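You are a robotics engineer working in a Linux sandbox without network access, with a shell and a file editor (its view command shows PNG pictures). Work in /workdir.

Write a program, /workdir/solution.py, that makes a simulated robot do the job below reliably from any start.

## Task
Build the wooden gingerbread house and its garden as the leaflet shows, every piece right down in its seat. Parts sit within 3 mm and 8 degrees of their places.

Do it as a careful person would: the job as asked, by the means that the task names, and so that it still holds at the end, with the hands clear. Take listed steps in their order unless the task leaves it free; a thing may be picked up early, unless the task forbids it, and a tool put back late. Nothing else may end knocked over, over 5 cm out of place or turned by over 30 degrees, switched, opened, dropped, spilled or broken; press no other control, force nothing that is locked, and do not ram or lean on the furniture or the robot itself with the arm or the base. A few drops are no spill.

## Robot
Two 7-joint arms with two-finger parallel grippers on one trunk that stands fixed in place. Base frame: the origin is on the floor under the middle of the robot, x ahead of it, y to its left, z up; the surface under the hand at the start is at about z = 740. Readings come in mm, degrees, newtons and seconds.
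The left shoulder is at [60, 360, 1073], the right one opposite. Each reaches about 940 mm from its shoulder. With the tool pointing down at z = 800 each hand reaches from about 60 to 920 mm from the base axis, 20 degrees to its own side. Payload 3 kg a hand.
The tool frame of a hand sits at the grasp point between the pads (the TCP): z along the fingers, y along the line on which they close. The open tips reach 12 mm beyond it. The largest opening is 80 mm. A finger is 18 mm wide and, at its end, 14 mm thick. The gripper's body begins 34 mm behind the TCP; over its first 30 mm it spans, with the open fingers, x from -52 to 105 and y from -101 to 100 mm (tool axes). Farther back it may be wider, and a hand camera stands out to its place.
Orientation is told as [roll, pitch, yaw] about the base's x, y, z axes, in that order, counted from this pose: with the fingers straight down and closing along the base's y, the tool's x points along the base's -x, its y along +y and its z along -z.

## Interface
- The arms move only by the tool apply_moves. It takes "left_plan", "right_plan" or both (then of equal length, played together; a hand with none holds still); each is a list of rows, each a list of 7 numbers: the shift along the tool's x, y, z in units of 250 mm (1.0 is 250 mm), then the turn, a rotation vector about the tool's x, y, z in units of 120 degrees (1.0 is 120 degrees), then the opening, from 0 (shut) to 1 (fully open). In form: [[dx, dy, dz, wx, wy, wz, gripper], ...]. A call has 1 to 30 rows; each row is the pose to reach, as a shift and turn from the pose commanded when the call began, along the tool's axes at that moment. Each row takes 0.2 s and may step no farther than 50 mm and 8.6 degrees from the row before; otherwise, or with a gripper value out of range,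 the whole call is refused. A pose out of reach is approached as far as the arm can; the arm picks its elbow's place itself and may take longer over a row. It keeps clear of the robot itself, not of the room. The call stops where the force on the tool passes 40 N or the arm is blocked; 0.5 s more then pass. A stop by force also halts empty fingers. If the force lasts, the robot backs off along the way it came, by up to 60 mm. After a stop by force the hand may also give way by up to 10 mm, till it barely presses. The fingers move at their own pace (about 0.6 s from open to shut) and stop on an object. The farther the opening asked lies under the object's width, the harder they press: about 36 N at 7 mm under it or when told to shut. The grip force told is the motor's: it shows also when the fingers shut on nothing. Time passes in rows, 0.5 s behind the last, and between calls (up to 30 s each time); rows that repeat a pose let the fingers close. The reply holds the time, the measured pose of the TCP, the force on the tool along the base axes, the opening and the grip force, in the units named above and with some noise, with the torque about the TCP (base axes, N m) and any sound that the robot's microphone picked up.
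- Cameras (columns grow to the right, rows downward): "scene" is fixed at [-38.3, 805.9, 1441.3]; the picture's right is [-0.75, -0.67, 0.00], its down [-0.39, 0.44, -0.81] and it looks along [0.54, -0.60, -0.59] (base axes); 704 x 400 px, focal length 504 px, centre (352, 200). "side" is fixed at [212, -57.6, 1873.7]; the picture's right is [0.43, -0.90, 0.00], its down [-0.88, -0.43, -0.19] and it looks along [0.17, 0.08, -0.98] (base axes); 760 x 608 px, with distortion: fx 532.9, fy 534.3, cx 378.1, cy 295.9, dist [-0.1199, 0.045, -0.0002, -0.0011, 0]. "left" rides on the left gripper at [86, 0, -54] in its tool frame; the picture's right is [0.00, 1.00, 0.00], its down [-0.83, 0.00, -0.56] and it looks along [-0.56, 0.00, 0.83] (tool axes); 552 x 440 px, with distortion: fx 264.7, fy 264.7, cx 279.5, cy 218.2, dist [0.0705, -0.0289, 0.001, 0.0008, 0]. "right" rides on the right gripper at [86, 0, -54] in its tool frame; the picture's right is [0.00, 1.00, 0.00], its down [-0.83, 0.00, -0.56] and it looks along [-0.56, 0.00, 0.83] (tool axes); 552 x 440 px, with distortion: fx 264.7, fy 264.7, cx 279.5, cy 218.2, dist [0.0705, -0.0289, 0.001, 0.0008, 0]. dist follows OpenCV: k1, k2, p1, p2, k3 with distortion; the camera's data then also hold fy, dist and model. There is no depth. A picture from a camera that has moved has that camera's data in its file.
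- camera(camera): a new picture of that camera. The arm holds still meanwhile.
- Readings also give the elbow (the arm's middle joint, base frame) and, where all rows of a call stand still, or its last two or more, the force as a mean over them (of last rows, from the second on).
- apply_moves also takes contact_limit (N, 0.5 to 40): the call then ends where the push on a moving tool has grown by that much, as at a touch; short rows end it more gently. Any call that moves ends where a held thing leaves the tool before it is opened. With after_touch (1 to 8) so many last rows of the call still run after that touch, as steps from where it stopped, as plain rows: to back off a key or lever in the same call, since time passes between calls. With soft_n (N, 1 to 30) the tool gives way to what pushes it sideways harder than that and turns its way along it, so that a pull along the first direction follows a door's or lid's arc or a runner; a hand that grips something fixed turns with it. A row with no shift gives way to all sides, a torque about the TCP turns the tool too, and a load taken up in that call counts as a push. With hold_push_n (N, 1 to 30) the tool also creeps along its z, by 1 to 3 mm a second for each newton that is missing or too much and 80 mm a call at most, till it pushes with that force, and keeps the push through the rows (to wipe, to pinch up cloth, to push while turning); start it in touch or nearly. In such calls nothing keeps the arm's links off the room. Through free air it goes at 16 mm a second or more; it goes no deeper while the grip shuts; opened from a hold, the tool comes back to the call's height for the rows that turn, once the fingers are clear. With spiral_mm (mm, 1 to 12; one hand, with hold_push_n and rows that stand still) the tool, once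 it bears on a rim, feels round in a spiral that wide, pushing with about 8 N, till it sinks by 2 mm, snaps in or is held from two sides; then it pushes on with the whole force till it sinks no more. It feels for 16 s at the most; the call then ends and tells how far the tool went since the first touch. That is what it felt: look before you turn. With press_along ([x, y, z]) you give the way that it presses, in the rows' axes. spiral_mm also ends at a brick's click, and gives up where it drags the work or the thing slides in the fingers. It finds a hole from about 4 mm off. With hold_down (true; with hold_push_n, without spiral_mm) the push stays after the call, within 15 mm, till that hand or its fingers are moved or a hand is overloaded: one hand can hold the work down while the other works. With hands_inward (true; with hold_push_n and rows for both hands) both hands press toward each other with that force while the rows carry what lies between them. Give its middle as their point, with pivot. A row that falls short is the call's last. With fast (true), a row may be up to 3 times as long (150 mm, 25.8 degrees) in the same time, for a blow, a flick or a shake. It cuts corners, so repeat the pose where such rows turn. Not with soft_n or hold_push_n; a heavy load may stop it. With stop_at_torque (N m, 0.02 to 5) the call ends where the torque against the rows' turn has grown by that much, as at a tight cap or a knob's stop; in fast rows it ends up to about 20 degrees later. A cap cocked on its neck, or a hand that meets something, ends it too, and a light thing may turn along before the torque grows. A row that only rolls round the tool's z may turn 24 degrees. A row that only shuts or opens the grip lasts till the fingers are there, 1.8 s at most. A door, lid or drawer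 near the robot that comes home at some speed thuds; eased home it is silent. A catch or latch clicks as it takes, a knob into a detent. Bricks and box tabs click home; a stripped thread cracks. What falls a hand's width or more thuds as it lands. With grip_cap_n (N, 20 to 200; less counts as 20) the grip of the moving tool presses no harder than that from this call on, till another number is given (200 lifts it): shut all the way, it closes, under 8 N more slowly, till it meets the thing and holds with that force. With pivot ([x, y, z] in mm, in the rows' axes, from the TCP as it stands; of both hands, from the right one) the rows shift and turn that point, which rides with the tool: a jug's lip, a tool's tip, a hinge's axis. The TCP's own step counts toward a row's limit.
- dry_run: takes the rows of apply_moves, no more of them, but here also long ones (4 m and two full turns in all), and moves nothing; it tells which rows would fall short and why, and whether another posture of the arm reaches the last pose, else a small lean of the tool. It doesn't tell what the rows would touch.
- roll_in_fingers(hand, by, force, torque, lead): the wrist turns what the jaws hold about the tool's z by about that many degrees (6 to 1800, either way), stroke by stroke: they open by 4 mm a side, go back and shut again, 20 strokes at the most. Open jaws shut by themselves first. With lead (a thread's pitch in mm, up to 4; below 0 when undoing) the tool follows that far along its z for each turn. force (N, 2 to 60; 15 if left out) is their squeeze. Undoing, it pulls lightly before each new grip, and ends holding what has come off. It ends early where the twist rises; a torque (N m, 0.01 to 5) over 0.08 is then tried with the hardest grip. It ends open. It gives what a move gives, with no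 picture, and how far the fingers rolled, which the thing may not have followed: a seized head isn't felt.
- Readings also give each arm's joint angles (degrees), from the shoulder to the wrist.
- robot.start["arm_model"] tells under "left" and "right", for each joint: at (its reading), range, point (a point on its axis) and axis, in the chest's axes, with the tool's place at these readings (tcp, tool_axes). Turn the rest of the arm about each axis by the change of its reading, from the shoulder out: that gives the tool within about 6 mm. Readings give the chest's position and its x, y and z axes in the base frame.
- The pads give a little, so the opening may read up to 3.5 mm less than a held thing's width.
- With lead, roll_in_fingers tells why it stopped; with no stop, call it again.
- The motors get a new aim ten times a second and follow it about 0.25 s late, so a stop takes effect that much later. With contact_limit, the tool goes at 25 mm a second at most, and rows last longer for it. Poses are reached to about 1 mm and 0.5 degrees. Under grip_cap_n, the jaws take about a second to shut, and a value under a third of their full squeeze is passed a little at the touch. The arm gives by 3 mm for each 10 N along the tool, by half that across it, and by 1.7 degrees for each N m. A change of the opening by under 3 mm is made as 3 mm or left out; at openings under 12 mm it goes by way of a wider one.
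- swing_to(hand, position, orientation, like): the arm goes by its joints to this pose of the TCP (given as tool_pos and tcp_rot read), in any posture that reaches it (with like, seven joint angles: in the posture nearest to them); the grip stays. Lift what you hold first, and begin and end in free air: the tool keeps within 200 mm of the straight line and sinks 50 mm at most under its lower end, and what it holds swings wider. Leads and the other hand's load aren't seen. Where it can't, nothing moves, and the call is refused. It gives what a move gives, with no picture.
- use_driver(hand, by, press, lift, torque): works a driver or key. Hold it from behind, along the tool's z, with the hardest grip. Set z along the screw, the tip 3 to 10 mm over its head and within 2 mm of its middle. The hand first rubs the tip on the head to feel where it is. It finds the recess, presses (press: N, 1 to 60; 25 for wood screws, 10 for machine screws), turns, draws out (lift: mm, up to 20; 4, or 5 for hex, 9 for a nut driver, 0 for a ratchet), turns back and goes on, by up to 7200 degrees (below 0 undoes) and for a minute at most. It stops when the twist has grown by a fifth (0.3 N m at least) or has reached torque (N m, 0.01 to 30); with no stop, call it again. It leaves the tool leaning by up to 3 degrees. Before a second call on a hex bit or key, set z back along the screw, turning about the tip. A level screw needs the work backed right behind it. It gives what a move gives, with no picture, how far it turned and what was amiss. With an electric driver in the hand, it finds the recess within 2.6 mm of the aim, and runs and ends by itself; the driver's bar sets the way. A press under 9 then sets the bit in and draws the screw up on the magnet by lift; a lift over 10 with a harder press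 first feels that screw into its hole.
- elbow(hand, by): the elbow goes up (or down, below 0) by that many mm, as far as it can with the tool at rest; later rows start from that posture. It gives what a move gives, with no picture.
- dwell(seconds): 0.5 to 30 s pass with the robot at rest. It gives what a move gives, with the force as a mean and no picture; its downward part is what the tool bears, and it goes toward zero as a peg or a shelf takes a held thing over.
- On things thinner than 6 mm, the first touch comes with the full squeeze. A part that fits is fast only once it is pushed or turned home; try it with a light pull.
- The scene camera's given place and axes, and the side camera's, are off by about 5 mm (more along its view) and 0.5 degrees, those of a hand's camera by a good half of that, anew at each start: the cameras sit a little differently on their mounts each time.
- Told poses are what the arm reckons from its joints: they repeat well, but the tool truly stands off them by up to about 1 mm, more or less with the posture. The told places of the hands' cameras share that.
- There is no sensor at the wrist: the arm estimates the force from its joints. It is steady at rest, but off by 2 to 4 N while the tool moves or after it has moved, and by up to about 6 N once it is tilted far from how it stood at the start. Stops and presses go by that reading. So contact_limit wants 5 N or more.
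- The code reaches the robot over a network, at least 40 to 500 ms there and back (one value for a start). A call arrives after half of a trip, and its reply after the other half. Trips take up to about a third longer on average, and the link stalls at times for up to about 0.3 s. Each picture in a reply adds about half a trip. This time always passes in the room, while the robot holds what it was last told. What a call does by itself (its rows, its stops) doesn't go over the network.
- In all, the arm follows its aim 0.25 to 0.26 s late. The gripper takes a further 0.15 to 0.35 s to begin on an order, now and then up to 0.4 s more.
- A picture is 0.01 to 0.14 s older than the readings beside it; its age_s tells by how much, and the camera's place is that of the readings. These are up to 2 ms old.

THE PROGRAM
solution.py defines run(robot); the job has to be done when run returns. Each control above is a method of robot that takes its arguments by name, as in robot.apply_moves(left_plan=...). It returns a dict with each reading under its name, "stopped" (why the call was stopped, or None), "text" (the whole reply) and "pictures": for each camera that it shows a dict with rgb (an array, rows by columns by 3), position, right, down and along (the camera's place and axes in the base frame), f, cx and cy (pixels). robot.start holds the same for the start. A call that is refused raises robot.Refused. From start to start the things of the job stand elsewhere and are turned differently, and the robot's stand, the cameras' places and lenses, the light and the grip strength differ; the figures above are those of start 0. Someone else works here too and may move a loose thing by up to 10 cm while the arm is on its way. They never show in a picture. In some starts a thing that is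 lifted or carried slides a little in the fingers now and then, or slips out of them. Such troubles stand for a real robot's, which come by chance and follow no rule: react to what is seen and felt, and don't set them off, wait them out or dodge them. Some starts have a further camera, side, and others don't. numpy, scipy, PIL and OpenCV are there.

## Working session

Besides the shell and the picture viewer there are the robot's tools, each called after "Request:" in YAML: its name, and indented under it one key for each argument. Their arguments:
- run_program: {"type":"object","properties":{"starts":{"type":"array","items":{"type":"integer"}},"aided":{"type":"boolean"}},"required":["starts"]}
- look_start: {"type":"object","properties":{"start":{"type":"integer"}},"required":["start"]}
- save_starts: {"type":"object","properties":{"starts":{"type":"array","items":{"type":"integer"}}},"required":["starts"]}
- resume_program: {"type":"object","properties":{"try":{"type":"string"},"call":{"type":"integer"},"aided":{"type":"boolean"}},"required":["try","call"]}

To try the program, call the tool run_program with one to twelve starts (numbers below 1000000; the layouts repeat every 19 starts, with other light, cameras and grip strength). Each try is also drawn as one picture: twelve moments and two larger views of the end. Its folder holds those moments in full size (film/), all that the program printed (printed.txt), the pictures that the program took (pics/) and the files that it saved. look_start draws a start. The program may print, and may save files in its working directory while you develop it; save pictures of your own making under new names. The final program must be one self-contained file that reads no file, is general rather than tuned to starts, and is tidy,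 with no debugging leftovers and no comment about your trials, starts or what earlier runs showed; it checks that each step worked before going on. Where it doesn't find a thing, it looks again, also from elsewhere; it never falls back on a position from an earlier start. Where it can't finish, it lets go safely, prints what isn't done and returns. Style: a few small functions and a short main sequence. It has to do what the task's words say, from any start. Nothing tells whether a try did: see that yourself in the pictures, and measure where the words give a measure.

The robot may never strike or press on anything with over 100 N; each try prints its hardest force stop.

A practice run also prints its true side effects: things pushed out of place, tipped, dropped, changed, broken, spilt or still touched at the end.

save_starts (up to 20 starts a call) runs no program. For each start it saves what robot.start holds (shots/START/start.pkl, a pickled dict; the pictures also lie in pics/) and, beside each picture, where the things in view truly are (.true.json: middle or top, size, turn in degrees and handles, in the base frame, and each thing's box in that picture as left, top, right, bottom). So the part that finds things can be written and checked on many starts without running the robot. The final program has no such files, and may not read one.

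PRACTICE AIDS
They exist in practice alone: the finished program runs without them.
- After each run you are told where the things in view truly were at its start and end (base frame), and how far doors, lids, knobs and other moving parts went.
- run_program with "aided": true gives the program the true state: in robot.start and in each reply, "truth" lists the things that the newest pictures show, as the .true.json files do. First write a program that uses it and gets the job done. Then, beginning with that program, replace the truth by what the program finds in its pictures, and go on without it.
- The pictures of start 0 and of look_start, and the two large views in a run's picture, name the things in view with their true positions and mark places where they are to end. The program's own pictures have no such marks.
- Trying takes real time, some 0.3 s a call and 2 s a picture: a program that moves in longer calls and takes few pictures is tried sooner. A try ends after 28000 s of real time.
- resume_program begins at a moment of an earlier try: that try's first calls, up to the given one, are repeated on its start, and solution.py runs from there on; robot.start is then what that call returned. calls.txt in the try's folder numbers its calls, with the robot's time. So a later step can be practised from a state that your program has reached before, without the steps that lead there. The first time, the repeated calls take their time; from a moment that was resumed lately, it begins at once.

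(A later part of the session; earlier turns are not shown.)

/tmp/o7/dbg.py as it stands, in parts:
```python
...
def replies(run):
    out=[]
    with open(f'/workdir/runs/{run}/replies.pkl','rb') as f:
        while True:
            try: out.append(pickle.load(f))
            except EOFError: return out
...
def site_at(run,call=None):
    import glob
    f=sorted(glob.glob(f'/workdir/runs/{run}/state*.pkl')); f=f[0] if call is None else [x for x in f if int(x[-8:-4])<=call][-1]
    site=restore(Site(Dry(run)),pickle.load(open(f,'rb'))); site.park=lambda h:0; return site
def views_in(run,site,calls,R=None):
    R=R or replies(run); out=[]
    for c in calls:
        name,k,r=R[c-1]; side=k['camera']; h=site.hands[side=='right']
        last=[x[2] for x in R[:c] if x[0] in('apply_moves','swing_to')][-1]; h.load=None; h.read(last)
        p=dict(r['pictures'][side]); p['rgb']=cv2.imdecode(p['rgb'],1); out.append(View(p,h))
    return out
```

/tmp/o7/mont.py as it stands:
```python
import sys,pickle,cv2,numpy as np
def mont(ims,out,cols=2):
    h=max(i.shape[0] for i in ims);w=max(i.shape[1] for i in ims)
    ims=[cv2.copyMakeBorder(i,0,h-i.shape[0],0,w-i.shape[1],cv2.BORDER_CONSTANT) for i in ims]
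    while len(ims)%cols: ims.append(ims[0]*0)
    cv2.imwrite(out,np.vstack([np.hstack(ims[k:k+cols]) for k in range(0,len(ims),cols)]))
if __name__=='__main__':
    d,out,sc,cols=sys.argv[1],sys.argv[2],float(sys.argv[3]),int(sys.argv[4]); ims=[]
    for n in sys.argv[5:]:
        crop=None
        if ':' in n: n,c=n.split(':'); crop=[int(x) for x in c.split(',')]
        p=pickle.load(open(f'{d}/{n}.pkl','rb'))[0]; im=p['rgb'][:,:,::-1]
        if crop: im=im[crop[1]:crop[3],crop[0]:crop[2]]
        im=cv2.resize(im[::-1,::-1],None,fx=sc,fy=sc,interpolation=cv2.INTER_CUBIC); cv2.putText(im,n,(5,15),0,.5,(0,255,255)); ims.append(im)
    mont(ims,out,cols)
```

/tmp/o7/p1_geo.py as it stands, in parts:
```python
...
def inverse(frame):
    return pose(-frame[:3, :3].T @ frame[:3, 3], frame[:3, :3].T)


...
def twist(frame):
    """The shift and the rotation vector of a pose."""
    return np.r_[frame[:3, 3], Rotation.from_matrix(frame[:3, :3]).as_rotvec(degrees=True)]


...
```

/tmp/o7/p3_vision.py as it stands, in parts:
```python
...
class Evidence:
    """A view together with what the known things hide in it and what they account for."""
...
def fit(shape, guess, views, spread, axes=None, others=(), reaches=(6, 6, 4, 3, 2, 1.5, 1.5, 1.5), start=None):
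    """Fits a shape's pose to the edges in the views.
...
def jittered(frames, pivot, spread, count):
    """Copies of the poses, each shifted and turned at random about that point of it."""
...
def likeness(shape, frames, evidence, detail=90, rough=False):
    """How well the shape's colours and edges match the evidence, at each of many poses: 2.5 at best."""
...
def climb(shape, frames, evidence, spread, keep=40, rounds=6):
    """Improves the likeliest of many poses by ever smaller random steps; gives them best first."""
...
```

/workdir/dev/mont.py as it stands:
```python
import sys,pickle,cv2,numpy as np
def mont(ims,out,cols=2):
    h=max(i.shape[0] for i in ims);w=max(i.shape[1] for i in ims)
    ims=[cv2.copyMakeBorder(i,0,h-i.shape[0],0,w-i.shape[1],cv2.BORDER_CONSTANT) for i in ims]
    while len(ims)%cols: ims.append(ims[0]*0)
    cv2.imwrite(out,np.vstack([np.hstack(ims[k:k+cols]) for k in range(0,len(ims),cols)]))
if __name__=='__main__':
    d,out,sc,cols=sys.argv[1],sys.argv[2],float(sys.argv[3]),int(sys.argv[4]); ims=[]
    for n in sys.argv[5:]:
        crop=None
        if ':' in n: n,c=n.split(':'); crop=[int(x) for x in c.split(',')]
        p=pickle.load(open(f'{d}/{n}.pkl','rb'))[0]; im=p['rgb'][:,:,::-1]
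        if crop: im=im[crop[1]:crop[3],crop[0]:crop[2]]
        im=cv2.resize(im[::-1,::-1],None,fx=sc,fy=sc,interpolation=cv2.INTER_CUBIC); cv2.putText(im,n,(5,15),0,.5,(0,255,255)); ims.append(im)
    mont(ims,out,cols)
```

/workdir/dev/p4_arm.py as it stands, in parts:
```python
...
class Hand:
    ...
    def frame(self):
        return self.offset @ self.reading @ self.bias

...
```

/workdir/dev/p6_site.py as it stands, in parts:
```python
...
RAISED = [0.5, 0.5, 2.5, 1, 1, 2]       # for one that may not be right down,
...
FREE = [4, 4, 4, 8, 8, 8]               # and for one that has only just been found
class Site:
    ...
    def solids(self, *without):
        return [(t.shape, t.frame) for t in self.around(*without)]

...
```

View /workdir/runs/032_start35/film.png

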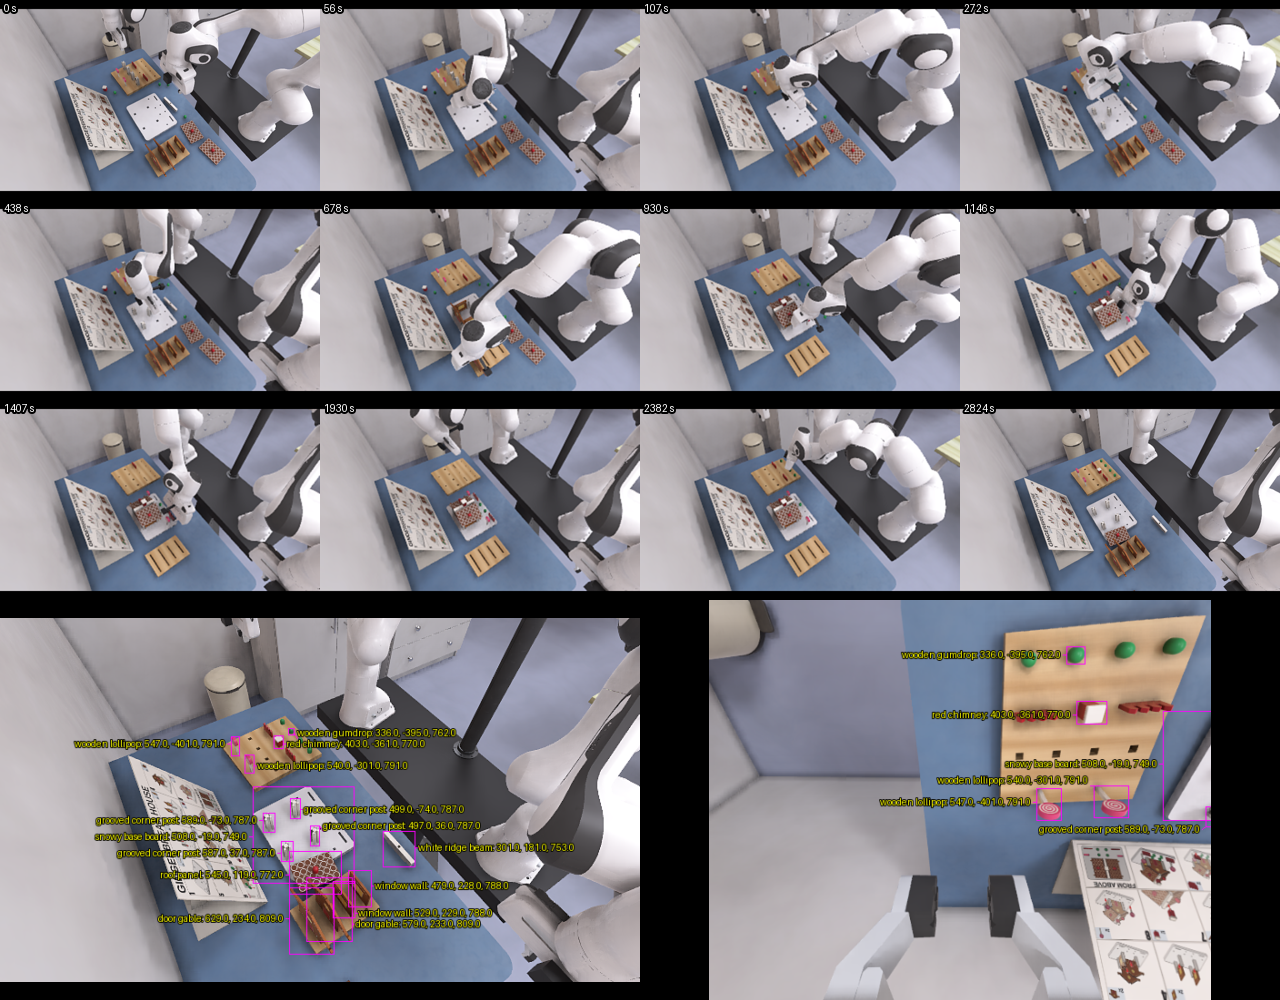

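```bash
cd /workdir/runs/032_start35; grep -v -E "follow|load |refit" log.txt | cut -c1-260 | sed -n '12,200p'; grep -n "refit post" log.txt | sed -n '14,40p' | cut -c1-120; cat ../../dev/p3_vision.py
```

```text
1862s c245 p67 search roof [(array([500., 207., 772.]), -0.89, 0.0), (array([501., 208., 772.]), -0.89, 0.0), (array([501., 208., 772.]), -0.89, 0.0), (array([503., 207., 772.]), -0.89, 0.0)]  #123
1933s c280 p77 search roof [(array([547.,  33., 865.]), -0.43, 0.19), (array([547.,  32., 865.]), -0.42, 0.16), (array([569.,   6., 773.]), -0.89, 0.09), (array([559., -17., 773.]), -0.89, 0.06)]  #135
1975s c302 p83 search roof [(array([544.,  31., 867.]), 0.83, 0.29), (array([540., -41., 773.]), -0.89, 0.12), (array([543., -36., 773.]), -0.89, 0.11), (array([534.,  13., 773.]), -0.89, 0.0)]  #144
2024s c336 p93 search roof [(array([534., -21., 774.]), 1.0, 0.0), (array([537.,  -5., 773.]), -0.89, -0.0), (array([ 342., -372.,  773.]), -0.89, -0.0), (array([ 410., -406.,  773.]), -0.89, 0.0)]  #154
2065s c356 p99 search post [(array([959., 205., 750.]), -0.0, 0.0), (array([958., 307., 750.]), -0.0, 0.0), (array([956., 205., 750.]), -0.0, 0.0), (array([959., 296., 750.]), -0.0, 0.0)]  #169
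2108s c377 p105 search post [(array([927., 259., 766.]), 0.49, 0.46), (array([925., 286., 768.]), -0.53, 0.44), (array([920., 303., 770.]), -0.48, 0.44), (array([960., 289., 750.]), -0.0, 0.0)]  #185
2108s c377 p105 search post [(array([918., 275., 772.]), -0.4, 0.53), (array([920., 277., 771.]), -0.39, 0.49), (array([930., 310., 764.]), -0.22, 0.46), (array([941., 295., 757.]), -0.03, 0.43)]  #186
2139s c380 p105 LEG fence left 1.5 56 0.25 [  0.     0.    18.   -19.61  19.61  88.44] hole 
2158s c392 p107 gripped fence 55.5 [ 0.27 -0.02 -0.42 -0.04 -0.01 -0.39] 
2180s c405 p109 pushed fence True [ 0.09  0.08 -0.31 -0.13  0.05 -0.06] 
2184s c409 p110 left fence 0.72 1 [0.39 0.67 0.   0.49 0.04 0.11] 
2194s c413 p110 LEG fence right 4.0 56 0.25 [  0.     0.    18.   -19.61  19.61  88.44] hole 
2214s c425 p112 gripped fence 55.5 [-0.21  0.2  -0.06 -0.12 -0.1  -0.34] 
2234s c439 p114 pushed fence True [ 0.23 -0.29 -0.54  0.25  0.15 -0.01] 
2238s c443 p115 left fence 0.79 1 [ 0.13  0.55 -0.    0.09  0.52  0.05] 
2243s c446 p115 LEG gumdrop left 11.6 18 0.25 [  0.     0.    16.67   0.   -40.     0.  ] hole 
2259s c457 p117 gripped gumdrop 16.9 [ 0.   -0.06 -0.11  0.17  0.31  0.09] 
2276s c470 p119 pushed gumdrop True [-0.55  0.15 -0.64  0.05 -0.12  0.02] 
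2280s c474 p120 left gumdrop 0.76 1 [ 0.37 -0.32 -0.    0.2   0.18 -0.07] 
2293s c479 p120 LEG gumdrop right 10.3 18 0.25 [  0.     0.    16.68   0.   -37.     0.  ] hole 
2309s c490 p122 gripped gumdrop 16.8 [ 0.2  -0.31  0.05  0.08 -0.24  0.04] 
2331s c504 p124 pushed gumdrop True [-0.04 -0.03 -0.1   0.07 -0.01  0.1 ] 
2335s c508 p125 left gumdrop 0.87 1 [ 0.2  -0.05 -0.    0.01  0.13  0.08] 
2344s c512 p125 LEG gumdrop left 2.9 18 0.25 [  0.     0.    15.96   0.   -20.     0.  ] hole 
2360s c523 p127 gripped gumdrop 16.9 [-0.24 -0.37 -0.32 -0.08  0.06  0.16] 
2376s c535 p129 pushed gumdrop True [ 0.08  0.01 -1.12  0.26  0.25  0.2 ] 
2380s c539 p130 left gumdrop 0.75 1 [ 0.1  -0.05 -0.   -0.21  0.07 -0.1 ] 
2380s c540 p130 LEG gumdrop left 3.2 18 0.25 [  0.     0.    15.96   0.   -20.     0.  ] hole 
2396s c551 p132 gripped gumdrop 16.9 [-0.01  0.12 -0.33  0.01 -0.25  0.13] 
2413s c563 p134 pushed gumdrop True [ 0.74  0.04 -0.77 -0.33  0.09  0.22] 
2417s c567 p135 left gumdrop 0.78 1 [ 0.2   0.29 -0.    0.19  0.14  0.  ] 
2417s c568 p135 LEG lollipop left 0.2 10 0.25 [  0.   0.  67.   0. -10.   0.] hole 
2433s c579 p137 gripped lollipop 9.7 [ 0.21  0.1  -0.19  0.21  0.11  0.04] 
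2453s c592 p139 pushed lollipop True [ 0.42  0.95  0.04 -0.08 -0.06  0.13] 
2457s c596 p140 left lollipop 0.82 1 [-0.2  -0.14  0.   -0.27  0.83  0.15] 
2467s c600 p140 LEG lollipop right 0.2 10 0.25 [  0.   0.  67.   0. -10.   0.] hole 
2483s c611 p142 gripped lollipop 9.6 [-0.06 -0.04  0.15  0.16  0.32 -0.25] 
2503s c625 p144 pushed lollipop True [-0.03  0.82  0.05  0.18 -0.03 -0.12] 
2508s c629 p145 left lollipop 0.87 1 [ 0.06 -0.04  0.38 -0.13 -0.05 -0.59] 
2515s c633 p145 LEG chimney left 0.2 24 0.25 [ 0.  0. 30.  0. 10.  0.] hole 
2531s c645 p147 gripped chimney 23.6 [ 0.15  0.06 -0.29 -0.02  0.06  0.03] 
2548s c657 p149 pushed chimney True [ 0.39  0.46 -0.01  0.02 -0.28 -0.01] 
2552s c661 p150 left chimney 0.75 1 [ 0.53  0.17  0.   -0.32 -0.17  0.14] 
2552s c662 p150 LEG roof left 2.5 18 2 [ 0.    0.   22.54 -7.85 29.31 29.31] spot 
2572s c673 p152 gripped roof 17.1 [-0.42  0.12 -0.06  0.14 -0.23 -0.16] 
2589s c684 p153 search roof [(array([654., 446., 756.]), 1.0, 1.04), (array([654., 446., 756.]), 1.0, 1.04), (array([654., 446., 756.]), 1.0, 1.04), (array([654., 446., 756.]), 1.0, 0.96)]  #302
2598s c688 p153 LEG beam right 0.0 14 0.25 [ 0.  0. 13.  0. -0. 90.] spot 
2617s c701 p155 gripped beam 13.8 [ 0.57  0.37 -0.35  0.06  0.08  0.1 ] 
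2646s c717 p156 LEG gable left 0.0 6 0.25 [  0.   0. 108.   0.  -0.   0.] hole 
2661s c728 p158 gripped gable 5.7 [-0.08 -0.16 -0.22 -0.16  0.12  0.  ] 
2680s c741 p160 pushed gable True [-0.45  0.8  -1.02 -0.08  0.27 -0.06] 
2685s c745 p161 left gable 0.77 1 [-0.04 -0.03  0.    0.18 -0.25 -0.11] 
2685s c746 p161 LEG gable left 0.0 6 0.25 [  0.   0. 108.   0.  -0.   0.] hole 
2699s c757 p163 gripped gable 5.7 [ 0.31  0.14 -0.5  -0.14 -0.15  0.08] 
2718s c770 p165 pushed gable True [ 0.49  0.29  0.01 -0.01 -0.15 -0.21] 
2722s c774 p166 left gable 0.81 1 [ 0.28  0.23  0.    0.6  -0.1  -0.02] 
2722s c775 p166 LEG wall left 7.4 6 0.25 [13.  0. 81.  0. 35.  0.] hole 
2737s c786 p168 gripped wall 5.6 [ 0.03 -0.2  -0.36  0.01 -0.13  0.14] 
2757s c799 p170 pushed wall True [ 0.16  0.51  0.08  0.05 -0.01  0.14] 
2761s c803 p171 left wall 0.79 1 [-0.05  0.25  0.    0.6   0.18  0.36] 
2761s c804 p171 LEG wall left 9.7 6 0.25 [13.  0. 81.  0. 35.  0.] hole 
2777s c815 p173 gripped wall 5.6 [-0.24  0.46  0.08 -0.06  0.27 -0.02] 
2797s c828 p175 pushed wall True [0.58 0.68 0.99 0.16 0.17 0.05] 
2802s c832 p176 left wall 0.73 1 [-0.24  0.08  0.03  0.19  0.78 -0.24] 
2802s c833 p176 LEG post left 19.0 20 2 [   0.      0.     12.    113.82 -113.82   24.58] hand 
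2816s c836 p176   stop apply_moves stopped in row 18 (left hand): the force on the tool passed its limit at 40 N (the readings are from after the stop); the commande [-3.5, 1.3, -3.2] 
2816s c836 p176 TROUBLE the left hand was stopped on its way 
2824s c839 p176 END cpu 270.16 wall 1256.81 rss 559 
188:2108s c377 p105 refit post [-0.34  0.42 -1.66  0.62  0.17 -0.89] 0.63  #183
# ---------------------------------------------------------------- pictures

def chroma(rgb):
    logs = np.log(rgb.astype(np.float32) + 12)
    return logs[..., ::2] - logs[..., 1:2]


class View:
    """A picture of a hand's camera, with the pose and the opening of that hand."""

    def __init__(self, picture, hand):
        self.hand, self.width = hand, hand.width
        self.image = cv2.GaussianBlur(picture['rgb'].astype(np.float32), (0, 0), 0.7)
        self.size = np.array(self.image.shape[1::-1])
        self.focal = np.array([picture['f'], picture['fy']], np.float32)
        self.centre = np.array([picture['cx'], picture['cy']], np.float32) - 0.5
        self.distortion = np.array(picture['dist'], np.float32)
        axes = Rotation.from_matrix(np.c_[picture['right'], picture['down'], picture['along']]).as_matrix()
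        self.tool = hand.offset @ pose(picture['position'], axes) @ inverse(MOUNT)

    @property
    def camera(self):
        return self.tool @ self.hand.mount

    def colours(self):
        """For each pixel and colour, 100 for a match down to -100 for none."""
        tints = chroma(self.image) - self.hand.tint.astype(np.float32)
        offs = [np.linalg.norm(tints - row[:2], axis=2) / row[2] for row in CHROMAS.astype(np.float32)]
        return np.dstack([(200 / (1 + off ** 4) - 100).astype(np.int8) for off in [*offs, self.image.max(2) / 80]])

    def grain(self):
        """For each pixel, a complex number with twice the angle of its gradient, and a size of 1 at a clear edge."""
        slopes = cv2.Sobel(self.image, -1, 1, 0, scale=1 / 8) + 1j * cv2.Sobel(self.image, -1, 0, 1, scale=1 / 8)
        grain = (slopes ** 2).sum(2) / ((np.abs(slopes) ** 2).sum(2) + 40)
        return cv2.GaussianBlur(grain.real, (0, 0), 1) + 1j * cv2.GaussianBlur(grain.imag, (0, 0), 1)

    def project(self, points):
        """Pixels of points in the camera's frame."""
        depth = np.maximum(points[..., 2], 1e-3)
        x, y = np.clip(points[..., 0] / depth, -1.6, 1.6), np.clip(points[..., 1] / depth, -1.6, 1.6)
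        k1, k2, p1, p2, k3 = self.distortion
        r2 = x * x + y * y
        radial = 1 + r2 * (k1 + r2 * (k2 + r2 * k3))
        bent = np.stack([x * radial + 2 * p1 * x * y + p2 * (r2 + 2 * x * x),
                         y * radial + 2 * p2 * x * y + p1 * (r2 + 2 * y * y)], -1)
        return (bent * self.focal + self.centre).astype(np.float32)

    def rays(self, pixels):
        """The directions in the base frame that the pixels look along, each 1 mm deep."""
        flat = cv2.undistortPoints(((pixels - self.centre) / self.focal)[:, None], np.eye(3), self.distortion)[:, 0]
        return np.c_[flat, np.ones(len(flat))] @ self.camera[:3, :3].T

    def meet(self, pixels, height):
        """The points at this height that the pixels show."""
        rays, eye = self.rays(pixels), self.camera[:3, 3]
        return eye + rays * ((height - eye[2]) / np.minimum(rays[:, 2], -1e-3))[:, None]

    def framed(self, pixels, border=4):
        return ((pixels > border) & (pixels < self.size - 1 - border)).all(-1)

    def entries(self, points, others, fingers=True):
        """For each of the other things and the hand's parts, how far along the way to each point it is met."""
        hand = [(FINGER, self.tool @ frame) for frame in finger_frames(self.width)] + [(PALM_FACE, self.tool)]
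        shares = [np.ones(len(points))]
        for solids, frame, margin in [(*o, -0.15) for o in others] + [(*o, 0.7) for o in hand * fingers]:
            shares.append(solids.entry((inverse(frame) @ self.camera)[:3, 3], apply(inverse(frame), points), margin))
        return np.array(shares)

    def shows(self, points, others=(), fingers=True):
        """Tells which points lie in the picture, clear of the hand and of other things."""
        seen = self.framed(self.project(apply(inverse(self.camera), points)))
        seen[seen] = self.entries(points[seen], others, fingers).min(0) >= 1
        return seen


class Evidence:
    """A view together with what the known things hide in it and what they account for."""

    def __init__(self, view, others=(), fingers=True):
        self.view = view
        grid = np.stack(np.meshgrid(*[np.arange(1.5, size + 2, 4) for size in view.size]), -1)
        shares = view.entries(view.camera[:3, 3] + 2000 * view.rays(grid.reshape(-1, 2)), others, fingers)
        self.depth = 2000 * shares.min(0).reshape(grid.shape[:2])
        nearest = shares.argmin(0).reshape(grid.shape[:2])
        self.colour = np.array([-1] + [shape.colour for shape, _ in others] + [-1] * 3)[nearest]
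        self.printed = np.isin(nearest, [k for k, (shape, _) in enumerate(others, 1) if shape is SHAPES['leaflet']])
        known = np.kron(self.printed, np.ones((4, 4), np.uint8))[:view.size[1], :view.size[0]].copy()
        for shape, frame in others:
            edges = shape.edges[facing_edges(shape, frame, view)]
            at, seen, _ = self.sample(apply(inverse(view.camera) @ frame, edges))
            known[at[0][seen], at[1][seen]] = 1
        self.known_edges = cv2.dilate(known, np.ones((5, 5)))
        fresh = view.grain * (1 - np.float32(0.85) * self.known_edges)
        real, imaginary = (cv2.GaussianBlur(half, (0, 0), 4)[2::4, 2::4] for half in (fresh.real, fresh.imag))
        self.haze = (real + 1j * imaginary) / (np.hypot(real, imaginary) + 0.15)

    def sample(self, points):
        """The rows and columns of points in the camera's frame, whether they show, and whether a thing hides them."""
        pixels = self.view.project(points)
        column, row = np.moveaxis(np.clip(pixels + 0.5, 0, self.view.size - 1).astype(int), -1, 0)
        depth = self.depth[row // 4, column // 4]
        framed, clear = self.view.framed(pixels), points[..., 2] < depth + 6
        return (row, column), framed & clear, framed & ~clear & (depth > 110)

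    def colour_match(self, at, colours):
        match = self.view.colours[(*at, colours)] / np.float32(100)
        coarse = at[0] // 4, at[1] // 4
        return np.where((self.colour[coarse] == colours) | self.printed[coarse], np.minimum(match, 0.3), match)

    def grain(self, at, rough):
        if rough:
            return self.haze[at[0] // 4, at[1] // 4]
        return self.view.grain[at] * (1 - np.float32(0.7) * self.known_edges[at])

    def edge_spots(self, colour, count):
        """Pixels at random on unexplained edges of this colour, and for each another one along the edge."""
        tinted = cv2.dilate(np.uint8(self.view.colours[..., colour] > 0), np.ones((3, 3))) > 0
        rows, columns = np.nonzero(tinted & (np.abs(self.view.grain) > 0.35) & (self.known_edges == 0))
        spots = np.c_[columns, rows][self.depth[rows // 4, columns // 4] > 110]
        spots = np.r_[spots, [self.view.size // 2]]
        _, cells, crowds = np.unique(spots // 48 @ (1, 99), return_inverse=True, return_counts=True)
        spots = RANDOM.choice(spots, count, p=crowds[cells] ** -0.5 / (crowds ** 0.5).sum())
        along = 1j * np.sqrt(self.view.grain[spots[:, 1], spots[:, 0]]) * RANDOM.choice([-3, 3], count)
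        return spots, spots + np.c_[along.real, along.imag]


# ---------------------------------------------------------------- fitting shapes to edges

def facing_edges(shape, frame, view):
    """Numbers of the shape's edge points that are turned toward the camera or lie on the outline."""
    rays = unit(shape.edges - (inverse(frame) @ view.camera)[:3, 3])
    left, right = dot(shape.left, rays), dot(shape.right, rays)
    sharp = (dot(shape.left, shape.right) < 0.85) | (shape.signs != 0)
    facing = np.minimum(left, right) < np.where(shape.signs != 0, -0.25, 0)
    return np.flatnonzero(np.where(sharp, facing & (np.abs(dot(shape.tangents, rays)) < 0.97), left * right < 0))


def visible_edges(shape, frame, view, others=()):
    index = facing_edges(shape, frame, view)
    return index[view.shows(apply(frame, shape.edges[index]), [(shape, frame), *others], shape is not PADS)]


def match_edges(shape, frame, view, index, reach):
    """Looks across each edge point for the picture's edge, up to reach pixels away.

    Gives the points and their cross directions in the shape's frame, the mm to a pixel,
    the offsets found in pixels and a weight for each.
    """
    to_camera = inverse(view.camera) @ frame
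    points, sums = shape.edges[index], shape.left[index] + shape.right[index]
    rays = unit(points - inverse(to_camera)[:3, 3])
    smooth = (dot(shape.left, shape.right)[index] >= 0.85) & (shape.signs[index] == 0)
    outward = sums - rays * dot(sums, rays)[:, None]
    across = unit(np.where(smooth[:, None], outward, np.cross(rays, shape.tangents[index])))
    seen = apply(to_camera, points)
    pixels = view.project(seen)
    stride = view.project(seen + 0.2 * across @ to_camera[:3, :3].T) - pixels
    scale = 0.2 / (np.linalg.norm(stride, axis=1) + 1e-9)
    offsets = np.arange(-reach - 1, reach + 1.1, 0.5, dtype=np.float32)
    maps = pixels[:, None] + unit(stride)[:, None] * offsets[:, None]
    profile = cv2.remap(view.image, maps.astype(np.float32), None, cv2.INTER_CUBIC, borderMode=cv2.BORDER_REPLICATE)
    change = profile[:, 2:] - profile[:, :-2]
    slope = np.linalg.norm(change, axis=2)
    before, peak, after = slope[:, :-2], slope[:, 1:-1], slope[:, 2:]
    allowed = (peak >= before) & (peak > after) & (shape.signs[index, None] * change[:, 1:-1].sum(2) <= 0)
    strength = peak ** 2 / (peak ** 2 + 8.0 ** 2) * allowed
    strongest = np.argmax(strength * peak ** 0.25 * np.exp(-(offsets[2:-2] / reach) ** 2), axis=1)
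    at = np.arange(len(strongest)), strongest
    fraction = (after[at] - before[at]) / (2 * (2 * peak[at] - before[at] - after[at]) + 1e-6)
    return points, across, scale, offsets[2:-2][strongest] + 0.5 * np.clip(fraction, -1, 1), strength[at]


def edge_equations(shape, frame, view, index, reach):
    """Weighted linear equations for the twist, in the shape's frame, that lays its edges on the picture's."""
    points, across, scale, offsets, strength = match_edges(shape, frame, view, index, reach)
    noise, spacing = 0.3 + 0.25 * reach, np.minimum(1, shape.steps[index] / scale / 3)
    weight = np.sqrt(strength / (1 + (offsets / (0.35 * reach)) ** 2) ** 2 * spacing) / noise
    rows = np.c_[across, np.radians(np.cross(points, across))] / scale[:, None]
    return rows * weight[:, None], offsets * weight, strength * (np.abs(offsets) < 1.2)


def adjoint(frame):
    """Turns a twist told in this frame into the same twist told in the outer one."""
    rotation = frame[:3, :3]
    return np.block([[rotation, np.radians(np.cross(frame[:3, 3], rotation.T).T)], [np.zeros((3, 3)), rotation]])


def fit(shape, guess, views, spread, axes=None, others=(), reaches=(6, 6, 4, 3, 2, 1.5, 1.5, 1.5), start=None):
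    """Fits a shape's pose to the edges in the views.

    The pose may differ from the guess by about spread: three shifts and three turns, told in the frame
    axes. Gives the pose and the share of the shape's edges that were found.
    """
    axes = pose(apply(guess, shape.middle)) if axes is None else axes
    six = np.zeros(6) if start is None else twist(inverse(axes) @ start @ inverse(guess) @ axes)
    for turn_number, reach in enumerate(reaches):
        frame = axes @ untwist(six) @ inverse(axes) @ guess
        if turn_number % 3 == 0:
            indices = [visible_edges(shape, frame, view, others) for view in views]
        parts = [edge_equations(shape, frame, view, index, reach)
                 for view, index in zip(views, indices) if len(index) > 3]
        if not parts:
            return guess, 0.0
        rows, values, found = map(np.concatenate, zip(*parts))
        rows = rows @ adjoint(inverse(frame) @ axes @ shift(*six[:3]))
        prior = 1 / np.square(spread)
        six = six + np.linalg.solve(rows.T @ rows + np.diag(prior), rows.T @ values - prior * six)
    return axes @ untwist(six) @ inverse(axes) @ guess, found.sum() / (len(found) + 8)


def best(results):
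    """Of results that each hold a pose and its score, the one with the highest score."""
    return max(results, key=lambda result: result[1])


# ---------------------------------------------------------------- searching for shapes

def jittered(frames, pivot, spread, count):
    """Copies of the poses, each shifted and turned at random about that point of it."""
    frames = np.repeat(frames, count, axis=0)
    six = RANDOM.normal(size=(len(frames), 6)) * spread * (np.arange(len(frames)) % count > 0)[:, None]
    pivots = frames[:, :3, :3] @ pivot + frames[:, :3, 3]
    frames[:, :3, :3] = Rotation.from_rotvec(six[:, 3:], degrees=True).as_matrix() @ frames[:, :3, :3]
    frames[:, :3, 3] = pivots + six[:, :3] - frames[:, :3, :3] @ pivot
    return frames


def likeness(shape, frames, evidence, detail=90, rough=False):
    """How well the shape's colours and edges match the evidence, at each of many poses: 2.5 at best."""
    if len(frames) * detail > 60000:
        return np.concatenate([likeness(shape, half, evidence, detail, rough) for half in np.array_split(frames, 2)])
    faces = np.linspace(0, len(shape.points) - 1, detail).astype(int)
    edges = np.linspace(0, len(shape.edges) - 1, 2 * detail).astype(int)
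    sharp = (dot(shape.left, shape.right)[edges] < 0.85) | (shape.signs[edges] != 0)
    sums = np.zeros((4, len(frames)))
    for shown in evidence:
        view = shown.view
        local = (inverse(view.camera) @ frames).astype(np.float32)
        near = view.framed(view.project(local[:, :3, :3] @ shape.middle + local[:, :3, 3]), -shape.radius / 2)
        rotations, origins = local[near, :3, :3].transpose(0, 2, 1), local[near, None, :3, 3]

        def turned(vectors):
            return vectors.astype(np.float32) @ rotations

        points = turned(shape.points[faces]) + origins
        at, seen, hidden = shown.sample(points)
        weight = np.maximum(-dot(points, turned(shape.normals[faces])) / np.abs(points[..., 2] + 1e-3), 0)
        match = shown.colour_match(at, shape.colours[faces])
        sums[:2, near] += dot(weight, seen * match), dot(weight, seen + 0.6 * hidden)
        points, tangents = turned(shape.edges[edges]) + origins, turned(shape.tangents[edges])
        at, seen, hidden = shown.sample(points)
        left, right = dot(points, turned(shape.left[edges])) < 0, dot(points, turned(shape.right[edges])) < 0
        weight = np.where(left != right, 1, 0.5 * (sharp & left))
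        along = tangents[..., :2] * points[..., 2:] - points[..., :2] * tangents[..., 2:]
        doubled = (along[..., 0] - 1j * along[..., 1]) ** 2
        match = -(shown.grain(at, rough) * doubled).real / (np.abs(doubled) + 1e-6)
        sums[2:, near] += dot(weight, seen * match), dot(weight, seen + 0.6 * hidden)
    return sums[0] / (sums[1] + detail / 16) + 1.5 * sums[2] / (sums[3] + detail / 9)


def climb(shape, frames, evidence, spread, keep=40, rounds=6):
    """Improves the likeliest of many poses by ever smaller random steps; gives them best first."""
    frames = frames[np.argsort(-likeness(shape, frames, evidence, 14, spread[0] > 3))[:40 * keep]]
    frames = frames[np.argsort(-likeness(shape, frames, evidence, 45, spread[0] > 3))]
    cells = np.c_[(frames[:, :3, :3] @ shape.middle + frames[:, :3, 3]) / (4 * spread[0]), 3 * frames[:, 2, 2]]
    distinct = np.unique(np.c_[cells.round(), np.arange(len(frames)) % 2], axis=0, return_index=True)[1]
    frames = frames[np.sort(distinct)[:keep]]
    for scale in np.geomspace(1, 0.1, rounds):
        brood = jittered(frames, shape.middle, scale * np.asarray(spread), 16)
        scores = likeness(shape, brood, evidence, 60, scale * spread[0] > 2).reshape(-1, 16)
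        order = np.argsort(-scores.max(1))[:max(8, int(keep * (0.2 + scale)))]
        frames = brood[16 * order + scores.argmax(1)[order]]
    return frames


def placed(rotations, points, where):
    """Poses with these rotations that bring the points to where they are seen."""
    frames = np.tile(pose(), (len(rotations), 1, 1))
    frames[:, :3, :3], frames[:, :3, 3] = rotations, where - dot(rotations, points[:, None])
    return frames


def resting_guesses(shape, rest, shown, count):
    """Poses at random in which the shape, resting as told, lays one of its level edges on an edge of its colour."""
    picks = RANDOM.choice(np.flatnonzero(np.abs(shape.tangents @ rest[2, :3]) < 0.2), count)
    points, tangents = apply(rest, shape.edges[picks]), shape.tangents[picks] @ rest[:3, :3].T
    here, ahead = (shown.view.meet(pixels, points[:, 2]) for pixels in shown.edge_spots(shape.colour, count))
    yaws = np.arctan2(*(ahead - here).T[1::-1]) - np.arctan2(tangents[:, 1], tangents[:, 0])
    return placed(Rotation.from_rotvec(yaws[:, None] * Z).as_matrix(), points, here) @ rest


def tumbled_guesses(shape, shown, count):
    """Poses at random in which the shape, turned anyhow, lays one of its edges on an edge of its colour."""
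    picks = RANDOM.choice(np.flatnonzero(shape.signs == 0), count)
    spots, ahead = shown.edge_spots(shape.colour, count)
    normals = unit(np.cross(shown.view.rays(spots), shown.view.rays(ahead)))
    rotations = Rotation.from_quat(RANDOM.normal(size=(count, 4)))
    tangents = rotations.apply(shape.tangents[picks])
    aligned = Rotation.from_rotvec(unit(np.cross(normals, tangents)) * np.arcsin(dot(normals, tangents))[:, None])
    rotations = (aligned * rotations).as_matrix()
    perched = RANDOM.random(count) < 0.2
    levels = TABLE_Z + np.where(perched, RANDOM.uniform(0, 140, count), RANDOM.choice([0, DECK], count))
    heights = levels + dot(rotations[:, 2], shape.edges[picks]) - (rotations[:, 2] @ shape.corners.T).min(1)
    return placed(rotations, shape.edges[picks], shown.view.meet(spots, heights))


def calibrate(hand, views, shape, guess):
    """Refines where the hand's camera sits, from the pads and a deck seen from many sides; gives the deck's pose."""
    spread = np.r_[[5, 5, 5, 0.5, 0.5, 0.5], [9, 9, 1, 0.03, 0.03, 3], [0.3, 0.3, 0.3, 0.03, 0.03, 0.03] * len(views)]
    errors, mount = np.zeros(len(spread)), hand.mount
    for reach in (8, 6, 4, 3, 2, 1.5, 1.5, 1.5):
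        matrix, vector, sixes = np.diag(spread ** -2.0), -errors / spread ** 2, errors.reshape(-1, 6)
        for k, view in enumerate(map(copy.copy, views), 2):
            view.tool = view.tool @ untwist(sixes[k])
            for target, frame in ((shape, guess @ untwist(sixes[1])), (PADS, view.tool)):
                index = visible_edges(target, frame, view)
                if len(index) > 10:
                    rows, values, _ = edge_equations(target, frame, view, index, reach)
                    full = np.zeros((len(rows), len(sixes), 6))
                    full[:, 0] = -rows @ adjoint(inverse(frame) @ view.tool)
                    if target is shape:
                        full[:, 1], full[:, k] = rows, full[:, 0]
                    full, weight = full.reshape(len(rows), -1), 1 if target is shape else 2 / len(views)
                    matrix, vector = matrix + weight * full.T @ full, vector + weight * full.T @ values
        errors = errors + np.linalg.solve(matrix, vector)
        hand.mount = untwist(errors[:6]) @ mount
    return guess @ untwist(errors[6:12])


def find_pads(hand, views):
    """Finds roughly where the hand's camera sits, from the pads of the open fingers; also the table's tint."""
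    tints = np.concatenate([chroma(view.image[:280:4, ::4]).reshape(-1, 2) for view in views])
    blueness = tints[:, 1] - tints[:, 0]
    hand.tint = np.median(tints[blueness > np.percentile(blueness, 92) - 0.12], axis=0)
    view = copy.copy(views[0])
    view.image = np.mean([other.image for other in views], axis=0)
    guesses = jittered(view.tool[None], np.zeros(3), [5, 5, 5, 0, 0, 0], 3000)
    frames = climb(PADS, guesses, [Evidence(view, fingers=False)], [1.5, 1.5, 1.5, 0, 0, 0], 20)
    hand.mount = inverse(frames[0]) @ view.camera


def table_bounds(views):
    """The least and the greatest x and y at which the views show the table's top."""
    points = []
    for view in views:
        plain = np.linalg.norm(chroma(view.image[::4, ::4]) - view.hand.tint, axis=2) < 0.07
        pixels = 4 * np.argwhere(cv2.erode(plain.astype(np.uint8), np.ones((3, 3))))[:, ::-1]
        points += [view.meet(pixels, TABLE_Z)[:, :2]] if len(pixels) else []
    return np.percentile(np.concatenate(points), [0.2, 99.8], axis=0)
```

```bash
cd /workdir/dev; cat dbg.py; cat t66.py; cd ../runs; grep -h "search" 01[5-9]*/log.txt 02*/log.txt 030*/log.txt | awk '$2!="" {print}' | grep -E "search (post|wall|gable|beam|roof|chimney|lollipop|gumdrop|fence)" | awk '{t=$1; sub("s","",t); if (t+0>150) print}' | sed -E 's/^([0-9]+s) c[0-9]+ p[0-9]+ search ([a-z]+) \[\(array\(([^)]*)\), ([-0-9.]+), ([-0-9.]+)\).*/\2 \5 \1 \3/' | sort | awk '{printf "%s:%s ", $1,$2} END{print ""}'
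```

```text
import pickle,json,sys,time,os
def note(*a,**k):
    if VERBOSE: print(*a)
VERBOSE=False; OFFSET=0
def dump_state(s): pass
for f in ('p1_geo','p2_models','p3_vision','p4_arm','p5_plan','p6_site','p7_task'):
    if os.path.exists(f'/workdir/dev/{f}.py'): exec(compile(open(f'/workdir/dev/{f}.py').read(),f'/workdir/dev/{f}.py','exec'))
from mont import mont
np.set_printoptions(precision=2,suppress=True,linewidth=170)
def load(run,n): return pickle.load(open(f'/workdir/runs/{run}/{n}.pkl','rb'))
def truth(i): return json.load(open(f'/workdir/shots/{i%19}/pics/000_scene.true.json'))['things']
def overlay(view,items,sc=3,crop=True,others=(),fingers=True,pad=25):
    im=cv2.resize(view.image[:,:,::-1].astype(np.uint8),None,fx=sc,fy=sc,interpolation=cv2.INTER_CUBIC); allp=[]
    for shape,T in items:
        idx=visible_edges(shape,T,view,others)
        if not len(idx): continue
        px=view.project(apply(inverse(view.camera)@T,shape.edges[idx])); allp.append(px)
        _,_,_,off,st=match_edges(shape,T,view,idx,1.5)
        for p,o,s in zip(px,off,st):
            cv2.circle(im,(int((p[0]+.5)*sc*8-4),int((p[1]+.5)*sc*8-4)),9 if sc>1.5 else 4,(0,255,0) if abs(o)<1 and s>.4 else (255,0,255),-1,cv2.LINE_AA,3)
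    if crop and allp:
        a=np.concatenate(allp); lo=(np.maximum(a.min(0)-pad,0)*sc).astype(int); hi=((a.max(0)+pad)*sc).astype(int); im=im[lo[1]:hi[1],lo[0]:hi[0]]
    return np.ascontiguousarray(im[::-1,::-1])
def fitin(im,w,h):
    s=min(w/im.shape[1],h/im.shape[0],1); return cv2.resize(im,None,fx=s,fy=s,interpolation=cv2.INTER_AREA)
def reading(o,side): return pose(o[side+'_tool_pos'],Rotation.from_euler('xyz',o[side+'_tcp_rot'],degrees=True).as_matrix()@np.diag([-1,1,-1.]))
def tpose(t,z): return shift(t['centre'][0],t['centre'][1],z)@turn(Z,t['yaw'])
def true_decks(i):
    t=truth(i); B=tpose(t[0],758)
    c=np.mean([x['centre'] for x in t[1:5]],0); d=np.subtract(t[4]['centre'],t[1]['centre']); Tr=shift(c[0],c[1],758)@turn(Z,np.degrees(np.arctan2(d[1],d[0])))@shift(y=-35)
    c=np.mean([x['centre'] for x in t[5:9]],0); d=np.subtract(t[8]['centre'],t[5]['centre']); Rk=shift(c[0],c[1],758)@turn(Z,np.degrees(np.arctan2(d[1],d[0]))-90)
    return B,Tr,Rk

class H:
    def __init__(s,mount=MOUNT,width=80): s.mount=mount; s.width=width; s.tint=np.array([-.165,.205]); s.offset=pose()
def survey_views(i):
    hs={'left':H(),'right':H()}; vs={'left':[],'right':[]}
    for s,p,o in load(f'005_start{i}','survey'): vs[s].append(View(p,hs[s]))
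    return hs,vs
def replies(run):
    out=[]
    with open(f'/workdir/runs/{run}/replies.pkl','rb') as f:
        while True:
            try: out.append(pickle.load(f))
            except EOFError: return out
def show_calls(run,a,b):
    for n,(name,k,r) in enumerate(replies(run),1):
        if a<=n<=b:
            s=[x[:-5] for x in k if x.endswith('_plan')] or [k.get('camera',k.get('hand','left'))]; s=s[0]
            rows=k.get(s+'_plan',[])
            print(n,name,s,len(rows),{x:y for x,y in k.items() if not x.endswith('_plan')},'t',r.get('t'),r.get(s+'_tool_pos'),r.get(s+'_tcp_rot'),'F',r.get(s+'_ft_force'),'w',r.get(s+'_width'),r.get(s+'_grip_force'),(r.get('stopped') or '')[:70])

_d=open('/workdir/dev/d_debug.py').read(); exec(_d[_d.index('def _all'):_d.index('def load_state')])
class Dry:
    def __init__(s,run): s.start=pickle.load(open(f'/workdir/runs/{run}/start.pkl','rb'))
    def dry_run(s,**k): return {'text':''}
    Refused=KeyError
def site_at(run,call=None):
    import glob
    f=sorted(glob.glob(f'/workdir/runs/{run}/state*.pkl')); f=f[0] if call is None else [x for x in f if int(x[-8:-4])<=call][-1]
    site=restore(Site(Dry(run)),pickle.load(open(f,'rb'))); site.park=lambda h:0; return site
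def views_in(run,site,calls,R=None):
    R=R or replies(run); out=[]
    for c in calls:
        name,k,r=R[c-1]; side=k['camera']; h=site.hands[side=='right']
        last=[x[2] for x in R[:c] if x[0] in('apply_moves','swing_to')][-1]; h.load=None; h.read(last)
        p=dict(r['pictures'][side]); p['rgb']=cv2.imdecode(p['rgb'],1); out.append(View(p,h))
    return out
# track roofs over the pictures, and the hand's model clearance to the house
from dbg import *
run=sys.argv[1]; c0=int(sys.argv[2]); R=replies(run)
site=site_at(run,c0+3); roofs=[t for t in site.things if t.kind=='roof']; print([r.middle for r in roofs])
house=[t for t in site.things if t.place in site.seats and t.kind in('roof','gable','beam','chimney')]
for c in range(c0,len(R)+1):
    name,k,r=R[c-1]
    if name=='camera':
        v=views_in(run,site,[c],R)[0]; out=[]
        for t in roofs:
            others=site.solids(t)
            n=len(visible_edges(t.shape,t.frame,v,others))
            if n>150:
                f,s=fit(t.shape,t.frame,[v],[2,2,2,1.5,1.5,2],others=others); out.append((n,round(s,2),twist(inverse(t.frame)@f).round(1)))
            else: out.append(n)
        if any(isinstance(o,tuple) for o in out): print(c,'pic',k['camera'],*out)
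    elif name=='apply_moves':
        h=site.hands['right_plan' in k]; h.load=None; h.read(r)
        cl={n:min((Room([(t.shape,t.frame)]).clearance(s,f,30),t.kind) for t in house) for n,s,f in(('palm',PALM,h.frame),('fing',fingers(round(h.width)),h.frame),('wrist',WRIST,h.chain.wrist(h.frame,h.joints)))}
        if min(x[0] for x in cl.values())<12: print(c,h.side,h.frame[:3,3].round(),{n:(round(float(a),1),b) for n,(a,b) in cl.items() if a<20},r[h.side+'_ft_force'])
beam:1.31 beam:1.52 beam:1.57 beam:1.64 beam:1.71 beam:1.72 beam:1.77 beam:1.83 chimney:0.43 chimney:0.69 chimney:0.84 chimney:0.92 chimney:0.93 chimney:0.98 chimney:1.07 fence:0.42 fence:0.43 fence:0.63 fence:0.66 gable:0.0 gable:0.4 gable:0.44 gable:0.45 gable:0.46 gable:0.47 gable:0.59 gable:0.6 gable:0.63 gable:0.68 gable:0.69 gable:0.69 gable:0.7 gable:0.72 gable:0.74 gable:0.75 gable:0.76 gable:0.76 gable:0.76 gable:0.77 gable:0.77 gable:0.77 gable:0.78 gable:0.78 gable:0.78 gable:0.78 gable:0.78 gable:0.78 gable:0.78 gable:0.78 gable:0.79 gable:0.79 gable:0.79 gable:0.79 gable:0.79 gable:0.8 gable:0.81 gable:0.83 gable:0.85 gable:0.85 gable:0.86 gable:0.89 gable:0.91 gable:0.92 gable:0.95 gable:0.98 gable:1.01 gable:1.01 gable:1.02 gable:1.04 gable:1.06 gable:1.08 gable:1.08 gable:1.14 gable:1.17 gable:1.18 gable:1.19 gable:1.2 gable:1.23 gable:1.37 gumdrop:0.0 gumdrop:0.0 gumdrop:0.0 gumdrop:0.21 gumdrop:0.22 gumdrop:0.25 gumdrop:0.33 gumdrop:0.36 gumdrop:0.37 gumdrop:0.39 gumdrop:0.42 gumdrop:0.46 gumdrop:0.49 gumdrop:0.5 gumdrop:0.53 gumdrop:0.53 gumdrop:0.53 gumdrop:0.54 gumdrop:0.54 gumdrop:0.54 gumdrop:0.55 gumdrop:0.55 gumdrop:0.55 gumdrop:0.6 gumdrop:0.61 gumdrop:0.61 gumdrop:0.62 gumdrop:0.62 gumdrop:0.66 gumdrop:0.77 gumdrop:0.8 gumdrop:0.8 gumdrop:0.84 gumdrop:0.86 gumdrop:0.88 gumdrop:0.9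 gumdrop:0.91 gumdrop:0.91 gumdrop:0.94 gumdrop:0.96 gumdrop:0.98 gumdrop:0.98 gumdrop:1.0 gumdrop:1.01 gumdrop:1.05 lollipop:0.31 lollipop:0.33 lollipop:0.47 lollipop:0.48 lollipop:0.49 lollipop:0.54 lollipop:1.16 lollipop:1.17 post:0.65 post:0.66 post:0.67 post:0.67 post:0.86 post:0.9 post:0.93 post:1.03 post:1.18 post:1.3 post:1.39 post:1.42 post:1.45 post:1.5 post:1.63 post:1.63 roof:-0.0 roof:0.31 roof:0.33 roof:0.35 roof:0.4 roof:0.78 roof:0.89 roof:0.93 roof:0.98 roof:1.01 roof:1.02 roof:1.04 roof:1.04 roof:1.08 roof:1.13 roof:1.19 roof:1.22 roof:1.24 roof:1.26 wall:-0.0 wall:-0.0 wall:-0.0 wall:0.0 wall:0.0 wall:0.0 wall:0.0 wall:0.02 wall:0.03 wall:0.21 wall:0.26 wall:0.26 wall:0.34 wall:0.34 wall:0.36 wall:0.52 wall:0.63 wall:0.66 wall:0.66 wall:0.67 wall:0.69 wall:0.7 wall:0.74 wall:0.75 wall:0.75 wall:0.76 wall:0.77 wall:0.78 wall:0.79 wall:0.8 wall:0.83 wall:0.83 wall:0.84 wall:0.86 wall:0.87 wall:0.9 wall:0.91 wall:0.93 wall:0.94 wall:0.97 wall:0.97 wall:1.02 wall:1.04 wall:1.05 wall:1.06 wall:1.06 wall:1.07 wall:1.08 wall:1.08 wall:1.09 wall:1.1 wall:1.11 wall:1.11 wall:1.14 wall:1.15 wall:1.17 wall:1.19 wall:1.2 wall:1.24 wall:1.26 
```

```bash
cd /workdir/dev; cat > t72.py <<'EOF'
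from dbg import *
def case(run,state,c0,c1,which):
    R=replies(run); site=site_at(run,state)
    calls=[c for c in range(c0,c1+1) if R[c-1][0]=='camera']
    views=views_in(run,site,calls,R)
    roofs=[t for t in site.things if t.kind=='roof']
    sh=[fit(t.shape,t.frame,views,RAISED,others=site.solids(t))[1] for t in roofs]
    part=roofs[int(np.argmin(sh))]; place=part.place; site.things.remove(part)
    others=site.solids(); ev=[Evidence(v,others) for v in views]; shape=part.shape
    print(run,len(views),'shares',np.round(sh,2))
    for spread,n in (([3]*3+[2.5]*3,1500),([5]*3+[4]*3,3000)):
      for rep_ in range(2):
        t0=time.time()
        fr=climb(shape,jittered(place.frame[None],shape.middle,spread,n),ev,[1.5]*3+[1.5]*3,20,8)
        out=[]
        for f in fr[:3]:
            g,s=fit(shape,f,views,FREE,others=others); out.append((twist(inverse(place.frame)@g).round(1),round(s,2),round(float(likeness(shape,g[None],ev,200)[0]),2)))
        print('  ',round(time.time()-t0,1),*out)
case('032_start35',1,74,93,0)
case('032_start35',1,74,114,0)
R=replies('030_start36'); case('030_start36',760,len(R)-42,len(R),0)
EOF
OMP_NUM_THREADS=1 python t72.py
```

```text
032_start35 6 shares [0.89 0.42]
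   1.5 (array([ 2.1, -1.3,  5.3,  5.5, -0.1, -2. ]), np.float32(0.92), 0.77) (array([ 2.1, -1.3,  5.3,  5.5, -0.1, -2. ]), np.float32(0.92), 0.77) (array([ 2.1, -1.3,  5.3,  5.4, -0.1, -2. ]), np.float32(0.92), 0.77)
   1.2 (array([ 2.1, -1.3,  5.3,  5.5, -0.1, -2. ]), np.float32(0.92), 0.77) (array([ 2.1, -1.3,  5.3,  5.5, -0.2, -2. ]), np.float32(0.92), 0.77) (array([ 2.1, -1.3,  5.3,  5.5, -0.1, -2. ]), np.float32(0.92), 0.77)
   1.4 (array([ 2.1, -1.3,  5.3,  5.5, -0.2, -2. ]), np.float32(0.92), 0.77) (array([ 2.1, -1.3,  5.3,  5.5, -0.2, -2. ]), np.float32(0.92), 0.77) (array([ 2.1, -1.3,  5.3,  5.5, -0.1, -2. ]), np.float32(0.92), 0.77)
   1.4 (array([ 2.1, -1.3,  5.3,  5.5, -0.2, -2. ]), np.float32(0.92), 0.77) (array([ 2.1, -1.3,  5.3,  5.5, -0.2, -2. ]), np.float32(0.92), 0.77) (array([ 2.1, -1.3,  5.3,  5.5, -0.1, -2. ]), np.float32(0.92), 0.77)
032_start35 12 shares [0.9  0.39]
   3.1 (array([ 2. , -1.3,  5.4,  5.5, -0.1, -2. ]), np.float32(0.92), 0.78) (array([ 2. , -1.3,  5.4,  5.5, -0.1, -2. ]), np.float32(0.92), 0.78) (array([ 2. , -1.3,  5.4,  5.4, -0.1, -2. ]), np.float32(0.92), 0.78)
   2.3 (array([ 2. , -1.3,  5.4,  5.5, -0.1, -2. ]), np.float32(0.92), 0.78) (array([ 2. , -1.3,  5.4,  5.4, -0.1, -2. ]), np.float32(0.92), 0.78) (array([ 2. , -1.3,  5.4,  5.4, -0.1, -2. ]), np.float32(0.92), 0.78)
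   2.4 (array([ 2. , -1.3,  5.4,  5.5, -0.1, -2. ]), np.float32(0.92), 0.78) (array([ 2. , -1.3,  5.4,  5.5, -0.1, -2. ]), np.float32(0.92), 0.78) (array([ 2. , -1.3,  5.4,  5.5, -0.1, -2. ]), np.float32(0.92), 0.78)
   2.1 (array([ 2. , -1.3,  5.4,  5.5, -0.1, -2. ]), np.float32(0.92), 0.78) (array([ 2. , -1.3,  5.4,  5.5, -0.1, -2. ]), np.float32(0.92), 0.78) (array([ 2. , -1.3,  5.4,  5.5, -0.1, -2. ]), np.float32(0.92), 0.78)
030_start36 10 shares [0.88 0.33]
   2.2 (array([ 4. , -1.8,  4.6,  4. , -1.4, -4.9]), np.float32(0.85), 0.66) (array([ 4. , -1.7,  4.7,  3.9, -1.3, -4.9]), np.float32(0.85), 0.67) (array([ 4.1, -1.7,  4.5,  3.9, -1.2, -4.8]), np.float32(0.84), 0.67)
   1.5 (array([ 3.9, -1.7,  4.7,  4.1, -1.4, -4.6]), np.float32(0.84), 0.67) (array([ 3.8, -1.7,  4.9,  3.8, -1.1, -5. ]), np.float32(0.84), 0.67) (array([ 3.9, -1.7,  4.7,  3.8, -1.1, -4.9]), np.float32(0.84), 0.67)
   1.5 (array([ 4.1, -1.7,  4.5,  4.1, -1.1, -4.8]), np.float32(0.84), 0.67) (array([ 3.9, -1.6,  4.6,  4.4, -1.3, -4.5]), np.float32(0.83), 0.67) (array([ 3.9, -1.7,  4.7,  4. , -1.2, -4.9]), np.float32(0.85), 0.67)
   1.5 (array([ 4. , -1.8,  4.6,  4. , -1.5, -4.9]), np.float32(0.85), 0.67) (array([ 4.2, -1.7,  4.3,  4.1, -1.2, -4.8]), np.float32(0.83), 0.67) (array([ 4. , -1.8,  4.6,  4. , -1.5, -4.9]), np.float32(0.85), 0.66)
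```

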